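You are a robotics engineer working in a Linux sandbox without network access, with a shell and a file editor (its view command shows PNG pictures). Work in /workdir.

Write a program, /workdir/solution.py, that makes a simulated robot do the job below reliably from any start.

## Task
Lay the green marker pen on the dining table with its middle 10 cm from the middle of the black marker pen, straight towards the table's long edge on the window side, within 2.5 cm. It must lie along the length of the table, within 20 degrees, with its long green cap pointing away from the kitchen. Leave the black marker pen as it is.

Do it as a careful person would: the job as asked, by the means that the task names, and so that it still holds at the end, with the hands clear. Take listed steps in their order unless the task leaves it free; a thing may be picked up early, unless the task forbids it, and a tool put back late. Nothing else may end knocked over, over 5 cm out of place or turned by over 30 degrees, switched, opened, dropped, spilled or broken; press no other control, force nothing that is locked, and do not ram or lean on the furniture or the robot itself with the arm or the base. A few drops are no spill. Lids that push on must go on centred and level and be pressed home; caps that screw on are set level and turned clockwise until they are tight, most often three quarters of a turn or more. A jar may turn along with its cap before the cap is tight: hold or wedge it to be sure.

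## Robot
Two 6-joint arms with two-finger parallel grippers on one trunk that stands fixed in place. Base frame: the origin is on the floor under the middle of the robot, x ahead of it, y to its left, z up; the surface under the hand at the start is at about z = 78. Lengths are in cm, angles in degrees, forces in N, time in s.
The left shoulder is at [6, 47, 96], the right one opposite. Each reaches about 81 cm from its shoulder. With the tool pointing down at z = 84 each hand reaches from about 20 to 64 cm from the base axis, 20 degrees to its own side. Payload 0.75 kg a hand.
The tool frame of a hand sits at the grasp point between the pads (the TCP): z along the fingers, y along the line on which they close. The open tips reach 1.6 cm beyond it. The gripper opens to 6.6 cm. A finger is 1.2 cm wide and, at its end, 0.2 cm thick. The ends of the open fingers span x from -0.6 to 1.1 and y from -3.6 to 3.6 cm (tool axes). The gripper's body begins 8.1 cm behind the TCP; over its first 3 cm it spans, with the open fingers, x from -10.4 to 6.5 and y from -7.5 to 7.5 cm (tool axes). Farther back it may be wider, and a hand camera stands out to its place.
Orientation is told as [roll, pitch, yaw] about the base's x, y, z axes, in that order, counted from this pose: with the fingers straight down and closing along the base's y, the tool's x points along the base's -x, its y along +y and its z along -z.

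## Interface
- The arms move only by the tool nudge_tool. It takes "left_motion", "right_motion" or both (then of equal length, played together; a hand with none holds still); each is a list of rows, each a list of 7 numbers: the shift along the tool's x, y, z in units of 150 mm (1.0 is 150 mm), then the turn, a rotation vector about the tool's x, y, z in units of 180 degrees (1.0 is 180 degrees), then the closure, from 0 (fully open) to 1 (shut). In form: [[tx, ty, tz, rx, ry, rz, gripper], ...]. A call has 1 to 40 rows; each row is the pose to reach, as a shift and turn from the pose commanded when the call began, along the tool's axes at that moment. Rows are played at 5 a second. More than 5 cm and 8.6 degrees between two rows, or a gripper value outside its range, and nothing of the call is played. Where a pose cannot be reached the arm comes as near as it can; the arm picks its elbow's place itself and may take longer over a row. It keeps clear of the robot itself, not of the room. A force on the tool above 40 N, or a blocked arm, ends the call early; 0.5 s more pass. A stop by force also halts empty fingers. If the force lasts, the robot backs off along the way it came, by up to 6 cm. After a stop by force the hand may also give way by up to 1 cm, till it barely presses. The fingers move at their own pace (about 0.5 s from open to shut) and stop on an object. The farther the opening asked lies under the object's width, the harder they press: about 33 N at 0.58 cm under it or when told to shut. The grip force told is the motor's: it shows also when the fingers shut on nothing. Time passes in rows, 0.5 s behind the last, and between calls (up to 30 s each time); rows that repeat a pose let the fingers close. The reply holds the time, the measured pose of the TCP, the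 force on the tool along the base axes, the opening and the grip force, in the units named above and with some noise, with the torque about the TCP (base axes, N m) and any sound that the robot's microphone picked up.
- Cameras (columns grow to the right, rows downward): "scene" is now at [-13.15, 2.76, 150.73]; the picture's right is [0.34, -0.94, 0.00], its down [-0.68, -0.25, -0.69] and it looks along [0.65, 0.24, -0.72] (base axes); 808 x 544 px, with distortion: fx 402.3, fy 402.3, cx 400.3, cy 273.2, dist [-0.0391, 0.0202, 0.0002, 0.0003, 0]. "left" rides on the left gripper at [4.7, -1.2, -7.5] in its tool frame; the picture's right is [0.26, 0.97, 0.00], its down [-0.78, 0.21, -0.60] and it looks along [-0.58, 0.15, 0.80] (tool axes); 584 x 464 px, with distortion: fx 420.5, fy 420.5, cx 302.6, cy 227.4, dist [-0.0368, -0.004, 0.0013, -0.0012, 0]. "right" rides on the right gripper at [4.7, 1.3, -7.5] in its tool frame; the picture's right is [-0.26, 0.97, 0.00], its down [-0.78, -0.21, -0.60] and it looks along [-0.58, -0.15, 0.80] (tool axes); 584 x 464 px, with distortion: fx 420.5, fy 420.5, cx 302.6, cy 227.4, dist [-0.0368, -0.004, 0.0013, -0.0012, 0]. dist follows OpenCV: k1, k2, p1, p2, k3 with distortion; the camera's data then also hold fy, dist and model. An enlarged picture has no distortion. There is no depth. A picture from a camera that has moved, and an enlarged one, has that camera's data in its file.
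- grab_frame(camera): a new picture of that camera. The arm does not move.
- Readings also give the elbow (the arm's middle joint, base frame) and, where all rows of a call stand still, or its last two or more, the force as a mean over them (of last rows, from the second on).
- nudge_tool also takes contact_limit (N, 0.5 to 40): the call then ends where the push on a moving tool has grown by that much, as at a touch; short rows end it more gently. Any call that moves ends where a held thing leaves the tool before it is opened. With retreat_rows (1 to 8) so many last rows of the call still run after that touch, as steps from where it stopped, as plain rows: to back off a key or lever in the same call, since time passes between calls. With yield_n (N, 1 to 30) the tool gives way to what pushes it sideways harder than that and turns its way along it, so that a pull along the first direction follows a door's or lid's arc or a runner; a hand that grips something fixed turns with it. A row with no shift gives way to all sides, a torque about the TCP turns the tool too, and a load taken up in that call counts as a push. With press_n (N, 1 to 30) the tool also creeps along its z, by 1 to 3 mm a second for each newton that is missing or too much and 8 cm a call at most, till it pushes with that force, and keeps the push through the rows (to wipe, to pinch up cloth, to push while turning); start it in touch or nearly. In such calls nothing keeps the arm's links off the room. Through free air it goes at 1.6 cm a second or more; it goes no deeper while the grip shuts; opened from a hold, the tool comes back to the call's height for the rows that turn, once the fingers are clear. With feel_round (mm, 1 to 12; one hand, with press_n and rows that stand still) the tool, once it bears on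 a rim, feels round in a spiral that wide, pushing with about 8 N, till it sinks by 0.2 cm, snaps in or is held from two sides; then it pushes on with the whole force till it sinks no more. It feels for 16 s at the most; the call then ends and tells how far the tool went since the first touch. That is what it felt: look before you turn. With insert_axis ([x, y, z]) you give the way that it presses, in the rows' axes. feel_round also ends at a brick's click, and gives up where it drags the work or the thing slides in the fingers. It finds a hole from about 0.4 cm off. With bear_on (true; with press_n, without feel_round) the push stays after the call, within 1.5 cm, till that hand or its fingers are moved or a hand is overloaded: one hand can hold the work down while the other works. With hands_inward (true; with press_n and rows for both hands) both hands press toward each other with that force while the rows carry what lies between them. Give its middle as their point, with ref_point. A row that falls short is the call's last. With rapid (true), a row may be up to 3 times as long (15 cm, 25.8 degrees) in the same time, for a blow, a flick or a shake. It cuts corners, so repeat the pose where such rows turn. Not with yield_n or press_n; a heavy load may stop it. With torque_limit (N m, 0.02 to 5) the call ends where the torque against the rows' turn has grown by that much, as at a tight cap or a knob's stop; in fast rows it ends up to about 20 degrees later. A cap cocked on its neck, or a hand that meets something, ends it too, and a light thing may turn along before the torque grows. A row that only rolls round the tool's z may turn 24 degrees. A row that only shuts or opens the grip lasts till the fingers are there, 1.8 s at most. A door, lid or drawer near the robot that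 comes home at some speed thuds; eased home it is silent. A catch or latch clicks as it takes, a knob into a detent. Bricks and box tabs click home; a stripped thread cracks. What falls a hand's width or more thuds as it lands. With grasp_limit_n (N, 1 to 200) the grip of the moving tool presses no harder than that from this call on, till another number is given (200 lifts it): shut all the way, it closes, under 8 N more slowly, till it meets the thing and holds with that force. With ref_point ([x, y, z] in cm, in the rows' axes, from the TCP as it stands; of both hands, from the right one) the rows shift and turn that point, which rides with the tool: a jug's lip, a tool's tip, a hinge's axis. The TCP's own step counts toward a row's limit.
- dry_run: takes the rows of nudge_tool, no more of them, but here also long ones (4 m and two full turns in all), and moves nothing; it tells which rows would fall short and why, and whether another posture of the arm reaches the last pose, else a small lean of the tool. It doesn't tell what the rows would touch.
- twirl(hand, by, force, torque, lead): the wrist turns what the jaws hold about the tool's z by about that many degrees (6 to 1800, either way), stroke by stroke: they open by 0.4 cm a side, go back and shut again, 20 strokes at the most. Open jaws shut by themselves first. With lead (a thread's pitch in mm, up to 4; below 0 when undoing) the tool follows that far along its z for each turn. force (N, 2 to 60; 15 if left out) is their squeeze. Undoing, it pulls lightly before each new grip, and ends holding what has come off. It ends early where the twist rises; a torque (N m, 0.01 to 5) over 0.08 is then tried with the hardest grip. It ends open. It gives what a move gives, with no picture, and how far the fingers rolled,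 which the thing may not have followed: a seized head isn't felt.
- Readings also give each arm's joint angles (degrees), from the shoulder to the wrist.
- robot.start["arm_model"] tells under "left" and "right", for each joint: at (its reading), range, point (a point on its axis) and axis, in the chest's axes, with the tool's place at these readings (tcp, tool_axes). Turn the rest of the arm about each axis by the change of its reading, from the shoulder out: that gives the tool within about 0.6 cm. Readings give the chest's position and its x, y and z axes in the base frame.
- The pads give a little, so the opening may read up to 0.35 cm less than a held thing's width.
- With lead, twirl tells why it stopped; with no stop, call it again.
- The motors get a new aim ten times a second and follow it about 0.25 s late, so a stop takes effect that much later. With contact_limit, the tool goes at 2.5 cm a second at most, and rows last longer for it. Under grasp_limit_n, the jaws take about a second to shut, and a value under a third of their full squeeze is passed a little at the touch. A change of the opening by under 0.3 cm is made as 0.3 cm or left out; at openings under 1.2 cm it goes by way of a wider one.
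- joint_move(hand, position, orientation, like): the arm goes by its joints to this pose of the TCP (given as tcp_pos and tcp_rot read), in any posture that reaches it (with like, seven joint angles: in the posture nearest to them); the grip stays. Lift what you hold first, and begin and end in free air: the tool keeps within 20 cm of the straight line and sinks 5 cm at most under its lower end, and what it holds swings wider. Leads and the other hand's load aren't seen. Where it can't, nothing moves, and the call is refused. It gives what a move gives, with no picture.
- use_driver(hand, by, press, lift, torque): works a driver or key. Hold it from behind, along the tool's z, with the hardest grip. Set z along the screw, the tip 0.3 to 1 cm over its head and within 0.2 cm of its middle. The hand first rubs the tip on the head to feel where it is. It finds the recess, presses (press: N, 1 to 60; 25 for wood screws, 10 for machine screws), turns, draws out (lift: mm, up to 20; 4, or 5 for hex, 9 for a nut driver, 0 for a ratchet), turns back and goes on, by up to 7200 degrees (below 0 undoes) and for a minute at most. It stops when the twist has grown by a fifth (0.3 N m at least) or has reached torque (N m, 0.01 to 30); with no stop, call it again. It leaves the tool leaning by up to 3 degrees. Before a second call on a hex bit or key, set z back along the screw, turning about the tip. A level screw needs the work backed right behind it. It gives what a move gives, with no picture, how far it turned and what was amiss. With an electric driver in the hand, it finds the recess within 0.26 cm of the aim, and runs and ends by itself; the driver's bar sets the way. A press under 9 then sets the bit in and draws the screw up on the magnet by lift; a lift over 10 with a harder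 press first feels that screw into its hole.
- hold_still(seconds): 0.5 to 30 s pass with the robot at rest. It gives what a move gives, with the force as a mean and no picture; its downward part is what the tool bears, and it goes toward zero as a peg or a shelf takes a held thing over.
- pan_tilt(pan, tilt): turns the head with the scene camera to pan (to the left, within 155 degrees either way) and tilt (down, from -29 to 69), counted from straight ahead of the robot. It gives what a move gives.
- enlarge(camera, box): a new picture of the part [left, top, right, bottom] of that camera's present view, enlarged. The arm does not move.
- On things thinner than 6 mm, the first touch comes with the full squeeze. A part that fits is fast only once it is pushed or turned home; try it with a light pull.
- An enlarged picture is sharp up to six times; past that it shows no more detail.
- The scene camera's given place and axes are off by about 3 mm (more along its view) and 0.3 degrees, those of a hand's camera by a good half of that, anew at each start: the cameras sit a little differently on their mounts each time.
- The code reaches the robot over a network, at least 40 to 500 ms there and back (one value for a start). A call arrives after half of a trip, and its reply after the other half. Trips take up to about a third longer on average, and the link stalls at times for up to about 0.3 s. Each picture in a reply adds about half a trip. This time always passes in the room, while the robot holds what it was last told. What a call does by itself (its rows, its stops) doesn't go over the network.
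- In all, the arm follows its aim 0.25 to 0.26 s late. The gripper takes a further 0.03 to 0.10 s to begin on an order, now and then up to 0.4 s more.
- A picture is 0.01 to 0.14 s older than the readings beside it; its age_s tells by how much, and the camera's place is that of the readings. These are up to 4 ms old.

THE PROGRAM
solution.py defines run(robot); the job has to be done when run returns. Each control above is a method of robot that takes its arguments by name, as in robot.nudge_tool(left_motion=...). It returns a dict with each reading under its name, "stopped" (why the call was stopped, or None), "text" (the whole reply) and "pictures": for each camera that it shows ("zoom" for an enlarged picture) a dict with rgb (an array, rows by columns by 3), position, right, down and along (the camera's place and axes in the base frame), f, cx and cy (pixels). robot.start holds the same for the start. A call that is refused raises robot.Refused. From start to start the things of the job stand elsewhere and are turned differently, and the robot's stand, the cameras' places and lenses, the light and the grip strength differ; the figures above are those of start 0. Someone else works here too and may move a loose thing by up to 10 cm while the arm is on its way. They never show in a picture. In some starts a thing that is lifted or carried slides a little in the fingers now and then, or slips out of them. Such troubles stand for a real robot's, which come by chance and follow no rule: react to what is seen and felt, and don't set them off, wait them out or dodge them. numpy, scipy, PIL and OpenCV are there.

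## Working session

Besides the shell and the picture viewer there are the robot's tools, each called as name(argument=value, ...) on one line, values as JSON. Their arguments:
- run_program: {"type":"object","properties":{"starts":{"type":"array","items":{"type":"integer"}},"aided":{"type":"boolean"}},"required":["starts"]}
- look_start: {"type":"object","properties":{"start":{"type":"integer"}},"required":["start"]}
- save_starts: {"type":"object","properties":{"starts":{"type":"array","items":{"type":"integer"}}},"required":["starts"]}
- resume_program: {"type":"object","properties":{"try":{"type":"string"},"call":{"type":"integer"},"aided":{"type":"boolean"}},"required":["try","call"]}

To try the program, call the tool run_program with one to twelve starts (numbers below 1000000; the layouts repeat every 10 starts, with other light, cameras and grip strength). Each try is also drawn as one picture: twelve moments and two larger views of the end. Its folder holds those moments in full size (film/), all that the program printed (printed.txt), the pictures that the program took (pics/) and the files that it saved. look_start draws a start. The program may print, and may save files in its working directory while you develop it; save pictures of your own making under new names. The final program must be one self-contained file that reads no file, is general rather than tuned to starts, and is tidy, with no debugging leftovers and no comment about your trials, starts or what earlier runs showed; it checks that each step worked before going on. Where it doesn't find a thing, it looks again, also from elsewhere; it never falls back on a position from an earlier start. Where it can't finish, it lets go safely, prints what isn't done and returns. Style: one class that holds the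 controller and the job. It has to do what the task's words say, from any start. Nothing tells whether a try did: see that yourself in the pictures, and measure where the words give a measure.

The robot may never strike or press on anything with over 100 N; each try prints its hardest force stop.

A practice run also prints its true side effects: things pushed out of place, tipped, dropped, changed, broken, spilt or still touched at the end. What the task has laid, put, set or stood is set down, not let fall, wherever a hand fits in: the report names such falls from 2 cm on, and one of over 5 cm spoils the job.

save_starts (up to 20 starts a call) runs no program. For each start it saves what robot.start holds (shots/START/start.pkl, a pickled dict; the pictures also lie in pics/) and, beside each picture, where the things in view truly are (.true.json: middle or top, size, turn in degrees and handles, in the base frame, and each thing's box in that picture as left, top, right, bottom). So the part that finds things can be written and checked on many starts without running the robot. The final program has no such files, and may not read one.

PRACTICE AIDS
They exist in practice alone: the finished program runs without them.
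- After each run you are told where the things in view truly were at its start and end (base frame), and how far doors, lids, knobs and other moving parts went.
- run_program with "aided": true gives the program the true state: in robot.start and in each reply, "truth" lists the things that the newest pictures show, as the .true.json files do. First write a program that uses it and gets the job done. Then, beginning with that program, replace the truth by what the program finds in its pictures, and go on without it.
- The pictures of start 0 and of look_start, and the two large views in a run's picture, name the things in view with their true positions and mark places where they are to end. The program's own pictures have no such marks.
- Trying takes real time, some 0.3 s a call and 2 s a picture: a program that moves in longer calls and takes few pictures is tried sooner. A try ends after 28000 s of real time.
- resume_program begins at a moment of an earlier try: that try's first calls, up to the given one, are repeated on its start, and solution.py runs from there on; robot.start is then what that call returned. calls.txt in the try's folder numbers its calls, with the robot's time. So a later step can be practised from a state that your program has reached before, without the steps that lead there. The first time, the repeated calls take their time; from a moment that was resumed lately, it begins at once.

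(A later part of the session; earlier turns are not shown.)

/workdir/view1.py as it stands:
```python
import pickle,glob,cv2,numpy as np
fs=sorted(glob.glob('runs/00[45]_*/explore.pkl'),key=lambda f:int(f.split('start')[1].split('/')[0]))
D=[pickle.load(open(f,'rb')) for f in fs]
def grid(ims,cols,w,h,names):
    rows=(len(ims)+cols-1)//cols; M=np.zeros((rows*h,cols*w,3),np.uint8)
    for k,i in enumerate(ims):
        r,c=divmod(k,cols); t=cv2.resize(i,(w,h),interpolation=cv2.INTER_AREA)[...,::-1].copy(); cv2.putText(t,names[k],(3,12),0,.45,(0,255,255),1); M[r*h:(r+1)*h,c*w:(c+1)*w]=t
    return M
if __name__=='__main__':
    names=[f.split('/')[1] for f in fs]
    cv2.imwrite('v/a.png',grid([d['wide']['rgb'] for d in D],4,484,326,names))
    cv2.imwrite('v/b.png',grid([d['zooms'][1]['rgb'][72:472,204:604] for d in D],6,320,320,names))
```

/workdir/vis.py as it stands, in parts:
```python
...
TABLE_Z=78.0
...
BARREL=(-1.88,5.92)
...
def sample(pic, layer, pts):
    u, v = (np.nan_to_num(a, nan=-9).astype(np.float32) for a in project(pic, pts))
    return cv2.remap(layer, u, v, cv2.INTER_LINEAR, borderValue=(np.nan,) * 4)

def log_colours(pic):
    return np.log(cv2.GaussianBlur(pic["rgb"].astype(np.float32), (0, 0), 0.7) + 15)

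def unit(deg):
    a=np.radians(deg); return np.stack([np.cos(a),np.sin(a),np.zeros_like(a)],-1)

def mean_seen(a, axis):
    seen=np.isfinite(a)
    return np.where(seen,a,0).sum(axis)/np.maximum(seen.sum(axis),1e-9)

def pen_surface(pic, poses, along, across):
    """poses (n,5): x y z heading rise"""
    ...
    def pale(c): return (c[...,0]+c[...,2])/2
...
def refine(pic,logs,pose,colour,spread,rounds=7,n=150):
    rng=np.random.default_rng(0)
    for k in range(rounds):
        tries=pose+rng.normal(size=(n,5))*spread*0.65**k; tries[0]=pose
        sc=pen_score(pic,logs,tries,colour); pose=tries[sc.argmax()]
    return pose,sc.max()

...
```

```bash
cd /workdir && cat > t2.py <<'EOF'
from view1 import *
from vis import *
def feats(pic,lg,p):
    U=np.arange(-1.5,1.51,.1); S=np.linspace(-5.9,-3.2,10)
    c=sample(pic,lg,pen_surface(pic,[p],S,U)).reshape(len(S),len(U),3); pale=(c[...,0]+c[...,2])/2
    g=np.diff(pale,axis=1)
    tv=abs(g.mean(0)).sum(); med=abs(np.median(g,0)).sum()
    curv=abs(np.median(pale[:,2:-2]*2-pale[:,4:]-pale[:,:-4],0)).mean()
    alongv=abs(np.diff(pale,axis=0)).mean()
    return np.round([tv,med,curv*10,alongv*10],2)
for f,d in zip(fs,D):
    s=f.split('/')[1]
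    for pic in (d['wide'],d['zooms'][1]):
        lg=log_colours(pic)
        p,_=refine(pic,lg,np.r_[d['lay'][1],78.9,0,0],'black',np.array([.6,.6,0,2,0]),n=500)
        q=p.copy(); q[3]+=180; q[:3]+=unit(p[3])*(BARREL[0]+BARREL[1])
        s+=f' | {feats(pic,lg,p)} {feats(pic,lg,q)}'
    print(s)
EOF
python3 t2.py
```

```text
004_start0 | [3.64 3.64 3.12 0.39] [0.22 0.19 0.11 0.24] | [6.62 6.78 6.11 0.44] [0.23 0.21 0.1  0.28]
004_start1 | [6.31 6.28 4.94 0.36] [0.54 0.54 0.34 0.67] | [8.76 8.6  8.33 0.5 ] [0.59 0.6  0.34 0.85]
004_start2 | [4.03 4.07 3.76 0.43] [0.12 0.14 0.07 0.15] | [6.29 6.29 5.36 0.47] [0.17 0.15 0.11 0.18]
004_start3 | [4.46 4.54 3.3  0.62] [0.32 0.3  0.22 0.48] | [6.62 6.52 5.43 0.69] [0.3  0.26 0.24 0.56]
004_start4 | [3.27 3.23 2.86 0.4 ] [0.35 0.29 0.16 0.27] | [5.32 5.33 4.87 0.45] [0.37 0.35 0.22 0.32]
004_start5 | [2.61 2.65 2.19 0.38] [0.28 0.28 0.16 0.28] | [5.09 5.16 4.42 0.5 ] [0.32 0.35 0.19 0.33]
004_start6 | [4.2  4.21 3.68 0.36] [0.29 0.27 0.09 0.15] | [6.21 6.2  5.49 0.35] [0.21 0.23 0.05 0.16]
004_start7 | [3.71 3.74 3.32 0.53] [0.2  0.21 0.12 0.18] | [6.11 6.47 4.93 0.55] [0.2  0.2  0.16 0.25]
004_start8 | [3.02 3.09 2.37 0.41] [0.18 0.23 0.16 0.24] | [6.01 6.23 6.1  0.55] [0.24 0.29 0.18 0.3 ]
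004_start9 | [4.58 4.6  3.88 0.4 ] [0.33 0.35 0.16 0.28] | [7.82 7.82 7.19 0.46] [0.34 0.35 0.21 0.39]
004_start11 | [6.42 6.31 5.92 0.39] [0.45 0.45 0.28 0.58] | [10.07 10.    9.36  0.41] [0.45 0.49 0.34 0.67]
004_start12 | [4.28 4.38 3.95 0.46] [0.17 0.17 0.08 0.17] | [6.2  6.28 5.77 0.39] [0.18 0.19 0.1  0.18]
005_start13 | [4.32 4.4  3.76 0.65] [0.41 0.41 0.29 0.56] | [7.69 7.73 7.   0.67] [0.34 0.35 0.21 0.61]
005_start14 | [3.01 3.02 2.67 0.39] [0.39 0.28 0.17 0.32] | [5.88 5.86 5.54 0.49] [0.44 0.4  0.25 0.39]
005_start15 | [3.06 3.05 2.78 0.46] [0.24 0.24 0.14 0.25] | [5.36 5.47 5.14 0.42] [0.26 0.24 0.15 0.26]
005_start16 | [4.37 4.42 3.78 0.45] [0.34 0.34 0.14 0.22] | [7.65 7.77 7.34 0.41] [0.31 0.29 0.14 0.28]
005_start17 | [4.17 4.18 4.27 0.52] [0.24 0.22 0.12 0.24] | [7.04 7.18 6.65 0.39] [0.21 0.2  0.16 0.27]
005_start18 | [3.56 3.57 3.05 0.52] [0.18 0.18 0.13 0.24] | [6.27 6.66 6.07 0.51] [0.19 0.18 0.14 0.28]
005_start19 | [4.13 4.12 3.61 0.43] [0.26 0.24 0.08 0.16] | [7.45 7.45 6.72 0.34] [0.24 0.25 0.09 0.21]
005_start20 | [3.35 3.28 2.97 0.34] [0.23 0.18 0.11 0.27] | [5.98 6.37 5.32 0.41] [0.27 0.25 0.12 0.34]
005_start21 | [5.19 5.13 4.53 0.28] [0.41 0.42 0.25 0.5 ] | [9.06 8.9  8.87 0.43] [0.48 0.47 0.35 0.66]
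005_start31 | [6.62 6.5  5.66 0.42] [0.57 0.54 0.35 0.72] | [8.85 8.76 8.54 0.41] [0.64 0.63 0.51 0.89]
005_start41 | [6.83 6.83 6.53 0.44] [0.39 0.36 0.3  0.54] | [10.67 10.97  9.34  0.45] [0.44 0.42 0.38 0.56]
005_start51 | [5.29 5.18 4.97 0.29] [0.42 0.38 0.27 0.52] | [8.88 8.8  8.6  0.45] [0.42 0.48 0.31 0.6 ]
```

```bash
cd /workdir && cat > t3.py <<'EOF'
from view1 import *
from vis import *
import time
def edge_strength(pic,logs,origin,heading,offsets,span):
    """share of each line (across `heading`, at each offset) that runs along a sharp edge"""
    a,b=unit(heading),unit(heading+90)
    pts=origin+offsets[:,None,None]*a+span[None,:,None]*b
    jump=sample(pic,logs,pts+0.6*a)-sample(pic,logs,pts-0.6*a)
    jump=cv2.blur(jump,(5,1))
    return mean_seen(np.clip(np.linalg.norm(jump,axis=-1)/0.4,0,1)**2,1)
def table(pic,verbose=False):
    logs=log_colours(pic); o=np.array([55.,0,TABLE_Z])
    heads=np.arange(-45,45,.5)
    def sharp(h):
        e=edge_strength(pic,logs,o,h+90,np.arange(-90,90,.5),-np.arange(-15,140,2.))
        f=edge_strength(pic,logs,o,h,np.arange(-40,0,.5),np.arange(-40,40,2.))
        return (np.diff(e)**2).sum()+(np.diff(f)**2).sum()
    sc=np.array([sharp(h) for h in heads]); h=heads[sc.argmax()]
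    off=np.arange(0,200,.5); out=[]; info=[]
    for turn in (180,0,90,270):
        span=np.arange(-30,30,1.) if len(out)<2 else np.arange(-out[0],out[1],1.)*(-1 if turn==90 else 1)
        e=edge_strength(pic,logs,o,h+turn,off,span)
        i=np.argmax(e>0.5); out.append(off[i]); info.append((round(float(e[:max(i-5,1)].max()),2),round(float(e[i:i+5].max()),2)))
    return h,out,info,sc.max()/np.sort(sc[abs(heads-h)>3])[-1]
for f,d in zip(fs,D):
    t=time.time(); h,o,i,r=table(d['scene'])
    print(f.split('/')[1],h,np.array(o),o[0]+o[1],o[2]+o[3],i,round(r,1),round(time.time()-t,2))
EOF
python3 t3.py
```

```text
004_start0 0.0 [24.   0.  37.5  4. ] 24.0 41.5 [(0.3, 1.0), (0.1, 0.25), (0.49, 1.0), (0.41, 0.78)] 2.4 0.54
004_start1 0.0 [ 24.  148.5  48.5  64.5] 172.5 113.0 [(0.32, 1.0), (0.29, 0.76), (0.43, 0.99), (0.47, 0.99)] 2.0 0.54
004_start2 0.0 [24.5  0.  34.5  5.5] 24.5 40.0 [(0.24, 1.0), (0.11, 0.19), (0.22, 1.0), (0.28, 0.6)] 6.5 0.55
004_start3 0.0 [ 23.5 149.   34.    2. ] 172.5 36.0 [(0.41, 1.0), (0.43, 0.59), (0.35, 0.99), (0.35, 0.58)] 3.9 0.57
004_start4 0.0 [ 25.  144.   59.   53.5] 169.0 112.5 [(0.21, 1.0), (0.22, 0.58), (0.39, 0.93), (0.46, 1.0)] 5.0 0.56
004_start5 0.0 [ 24.5 145.5  50.   62.5] 170.0 112.5 [(0.33, 1.0), (0.41, 0.56), (0.4, 1.0), (0.45, 0.99)] 3.3 0.57
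004_start6 0.0 [ 24.5 145.   39.   73.5] 169.5 112.5 [(0.25, 1.0), (0.21, 0.57), (0.38, 0.98), (0.31, 0.94)] 3.4 0.57
004_start7 0.0 [20.  0.  0.  0.] 20.0 0.0 [(0.18, 1.0), (0.12, 0.22), (0.55, 0.56), (0.55, 0.8)] 3.2 0.57
004_start8 0.0 [ 24.5 143.5  47.5  64. ] 168.0 111.5 [(0.24, 1.0), (0.25, 0.7), (0.35, 0.97), (0.41, 0.99)] 1.9 0.58
004_start9 0.0 [ 24.5 147.   38.5  74.5] 171.5 113.0 [(0.3, 1.0), (0.36, 0.62), (0.42, 1.0), (0.38, 0.96)] 3.4 0.58
004_start11 0.5 [ 24.5 146.5  48.5  64.5] 171.0 113.0 [(0.3, 1.0), (0.23, 0.75), (0.35, 0.96), (0.43, 0.98)] 1.5 0.59
004_start12 0.0 [ 24.5 148.   34.5  79. ] 172.5 113.5 [(0.22, 1.0), (0.27, 0.61), (0.4, 1.0), (0.4, 0.9)] 1.2 0.56
005_start13 0.0 [ 23.5 147.   34.   78.5] 170.5 112.5 [(0.39, 1.0), (0.4, 0.87), (0.48, 0.99), (0.48, 0.88)] 2.2 0.54
005_start14 0.0 [23.5  0.   3.   8.5] 23.5 11.5 [(0.15, 1.0), (0.13, 0.16), (0.18, 0.63), (0.26, 0.66)] 4.5 0.52
005_start15 0.0 [ 24.5 148.5  50.   63.5] 173.0 113.5 [(0.22, 1.0), (0.32, 0.58), (0.31, 0.89), (0.34, 0.97)] 5.4 0.53
005_start16 0.0 [ 24.  146.   39.5  73. ] 170.0 112.5 [(0.26, 1.0), (0.23, 0.61), (0.41, 1.0), (0.3, 0.95)] 5.0 0.53
005_start17 -0.5 [19.5  0.   0.   0. ] 19.5 0.0 [(0.2, 1.0), (0.08, 0.2), (0.56, 0.56), (0.56, 0.75)] 2.0 0.52
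005_start18 0.5 [ 25.  142.   47.5  64. ] 167.0 111.5 [(0.25, 1.0), (0.25, 0.8), (0.37, 0.95), (0.47, 0.98)] 1.7 0.54
005_start19 0.0 [24.5  0.  39.5  3.5] 24.5 43.0 [(0.27, 1.0), (0.25, 0.36), (0.38, 1.0), (0.26, 0.77)] 1.9 0.52
005_start20 0.0 [ 24.5 144.    3.   73. ] 168.5 76.0 [(0.34, 1.0), (0.34, 0.92), (0.32, 0.53), (0.34, 0.95)] 1.8 0.53
005_start21 0.0 [24.5  0.   0.   0. ] 24.5 0.0 [(0.29, 0.97), (0.13, 0.23), (0.61, 0.78), (0.61, 0.61)] 4.1 0.52
005_start31 0.0 [ 24.  147.   49.5  63. ] 171.0 112.5 [(0.34, 1.0), (0.29, 0.93), (0.44, 0.94), (0.43, 0.99)] 3.3 0.53
005_start41 0.0 [24.  0.  0.  0.] 24.0 0.0 [(0.26, 1.0), (0.2, 0.2), (0.66, 0.72), (0.66, 0.66)] 3.9 0.52
005_start51 0.0 [24.5  0.   0.   0. ] 24.5 0.0 [(0.32, 1.0), (0.15, 0.22), (0.62, 0.78), (0.62, 0.62)] 4.0 0.52
```

```bash
cd /workdir && cat > t3.py <<'EOF'
from view1 import *
from vis import *
from scipy.ndimage import median_filter
import time
def edge_strength(pic,logs,origin,outward,along,offsets,span):
    pts=origin+offsets[:,None,None]*outward+span[None,:,None]*along
    jump=sample(pic,logs,pts+0.6*outward)-sample(pic,logs,pts-0.6*outward)
    e=mean_seen(np.clip(np.linalg.norm(cv2.blur(jump,(3,1)),axis=-1)/0.45,0,1)**2,1)
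    return e
def table(pic,verbose=False):
    logs=log_colours(pic); o=np.array([55.,0,TABLE_Z])
    off=np.arange(0,100,.5)
    def edges(h):
        a,b=unit(h),unit(h+90)
        long,short=np.arange(-15,135,2.),np.arange(-30,30,2.)
        return [edge_strength(pic,logs,o,*k,off,s) for *k,s in ((b,a,long),(-b,a,long),(-a,b,short))]
    heads=np.arange(-45,45,.5)
    sc=np.array([sum((e-median_filter(e,21,mode='nearest')).max() for e in edges(h)) for h in heads]); h=heads[sc.argmax()]
    out=[];info=[]
    for e in edges(h):
        i=np.argmax(e>0.65); out.append(off[i]); info.append((round(float(e[:max(i-5,1)].max()),2),round(float(e[i:i+5].max()),2)))
    return h,out,info,sc.max(),np.sort(sc[abs(heads-h)>3])[-1]
for f,d in zip(fs,D):
    t=time.time(); h,o,i,r,r2=table(d['scene'])
    print(f.split('/')[1],h,np.array(o),o[0]+o[1],i,round(r,1),round(r2,1),round(time.time()-t,2))
def window(pic,o):
    res=[]
    grey=pic['rgb'].astype(np.float32).mean(2)
    tex=abs(grey-cv2.GaussianBlur(grey,(0,0),2))
    for s in (1,-1):
        X,Z=np.meshgrid(np.arange(60,200,2.),np.arange(110,160,1.))
        P=np.stack([X,X*0+s*90,Z],-1)
        t=sample(pic,tex,P)
        res.append((round(float(mean_seen(t,(0,1))),1),round(float(np.isfinite(t).mean()),2)))
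    return res
for f,d in zip(fs,D): print(window(d['scene'],None),end=' ')
EOF
python3 t3.py
```

```text
004_start0 0.0 [38.5 75.  24. ] 113.5 [(0.37, 0.98), (0.28, 0.94), (0.32, 1.0)] 2.4 1.4 0.68
004_start1 0.0 [49.  64.5 24. ] 113.5 [(0.45, 0.98), (0.44, 1.0), (0.32, 1.0)] 2.4 1.4 0.67
004_start2 0.0 [34.5 78.5 24.5] 113.0 [(0.27, 0.97), (0.27, 0.71), (0.2, 1.0)] 2.1 1.4 0.71
004_start3 0.0 [34.  80.5 23.5] 114.5 [(0.3, 0.98), (0.46, 0.82), (0.36, 1.0)] 2.1 1.4 0.7
004_start4 0.0 [59.5 53.5 25. ] 113.0 [(0.4, 0.96), (0.44, 1.0), (0.2, 1.0)] 2.2 1.4 0.72
004_start5 0.0 [50.  62.5 25. ] 112.5 [(0.41, 1.0), (0.41, 0.98), (0.28, 1.0)] 2.4 1.5 0.71
004_start6 0.0 [39.  73.5 24.5] 112.5 [(0.32, 0.96), (0.25, 0.92), (0.22, 1.0)] 2.4 1.4 0.74
004_start7 0.0 [44.5 67.5 20. ] 112.0 [(0.37, 0.95), (0.29, 0.88), (0.18, 1.0)] 2.3 1.5 0.65
004_start8 0.0 [48. 64. 25.] 112.0 [(0.35, 0.95), (0.36, 0.98), (0.25, 1.0)] 2.3 1.6 0.67
004_start9 0.0 [38.5 74.5 24.5] 113.0 [(0.37, 1.0), (0.32, 0.95), (0.28, 1.0)] 2.4 1.5 0.68
004_start11 0.0 [49.5 64.  24.5] 113.5 [(0.31, 0.93), (0.43, 0.99), (0.26, 1.0)] 2.3 1.8 0.69
004_start12 0.0 [34.5 79.5 24.5] 114.0 [(0.3, 1.0), (0.3, 0.87), (0.18, 1.0)] 2.4 1.5 0.67
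005_start13 0.0 [34. 79. 24.] 113.0 [(0.38, 0.97), (0.39, 0.87), (0.34, 1.0)] 2.3 1.6 0.73
005_start14 0.0 [59.  54.5 24. ] 113.5 [(0.35, 0.92), (0.33, 0.98), (0.15, 1.0)] 2.2 1.3 0.65
005_start15 0.0 [50.  63.5 24.5] 113.5 [(0.3, 0.94), (0.33, 0.96), (0.18, 1.0)] 2.3 1.3 0.72
005_start16 0.0 [39.5 73.  24.5] 112.5 [(0.33, 1.0), (0.28, 0.94), (0.24, 1.0)] 2.4 1.4 0.65
005_start17 -0.5 [44.  68.5 19.5] 112.5 [(0.28, 0.97), (0.27, 0.91), (0.18, 1.0)] 2.4 1.6 0.67
005_start18 0.0 [48.5 63.5 25. ] 112.0 [(0.33, 0.96), (0.35, 0.95), (0.27, 1.0)] 2.3 1.4 0.68
005_start19 0.0 [39.5 73.5 24.5] 113.0 [(0.26, 1.0), (0.28, 0.94), (0.27, 1.0)] 2.5 1.7 0.68
005_start20 0.0 [39.5 73.  24.5] 112.5 [(0.43, 1.0), (0.33, 0.96), (0.36, 1.0)] 2.4 1.9 0.7
005_start21 0.0 [49.5 63.  24.5] 112.5 [(0.34, 0.86), (0.42, 0.99), (0.27, 0.95)] 2.2 1.4 0.67
005_start31 0.0 [50. 63. 24.] 113.0 [(0.44, 0.93), (0.43, 1.0), (0.32, 1.0)] 2.3 1.4 0.67
005_start41 0.0 [51. 64. 24.] 115.0 [(0.3, 0.93), (0.45, 0.97), (0.26, 1.0)] 2.3 1.4 0.65
005_start51 -0.5 [49.  63.  24.5] 112.0 [(0.48, 0.9), (0.38, 0.96), (0.25, 1.0)] 2.2 1.3 0.63
[(11.4, 0.46), (1.0, 0.47)] [(12.4, 0.61), (1.0, 0.62)] [(6.7, 0.89), (0.9, 0.9)] [(11.6, 0.66), (1.3, 0.66)] [(17.5, 0.76), (1.0, 0.76)] [(13.0, 0.66), (1.0, 0.67)] [(8.6, 0.69), (0.8, 0.7)] [(13.0, 0.58), (1.5, 0.59)] [(14.0, 0.5), (1.5, 0.51)] [(13.0, 0.58), (1.8, 0.59)] [(13.7, 0.37), (0.9, 0.37)] [(7.4, 0.5), (1.0, 0.51)] [(10.6, 0.41), (1.5, 0.41)] [(14.7, 0.81), (1.6, 0.81)] [(13.5, 0.86), (0.9, 0.86)] [(11.1, 0.8), (1.1, 0.8)] [(12.0, 0.58), (0.9, 0.59)] [(16.9, 0.47), (1.0, 0.47)] [(8.7, 0.62), (0.9, 0.63)] [(15.7, 0.54), (0.9, 0.55)] [(11.8, 0.72), (1.5, 0.72)] [(16.4, 0.59), (0.8, 0.6)] [(14.8, 0.67), (0.8, 0.68)] [(14.0, 0.73), (2.1, 0.74)] 
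```

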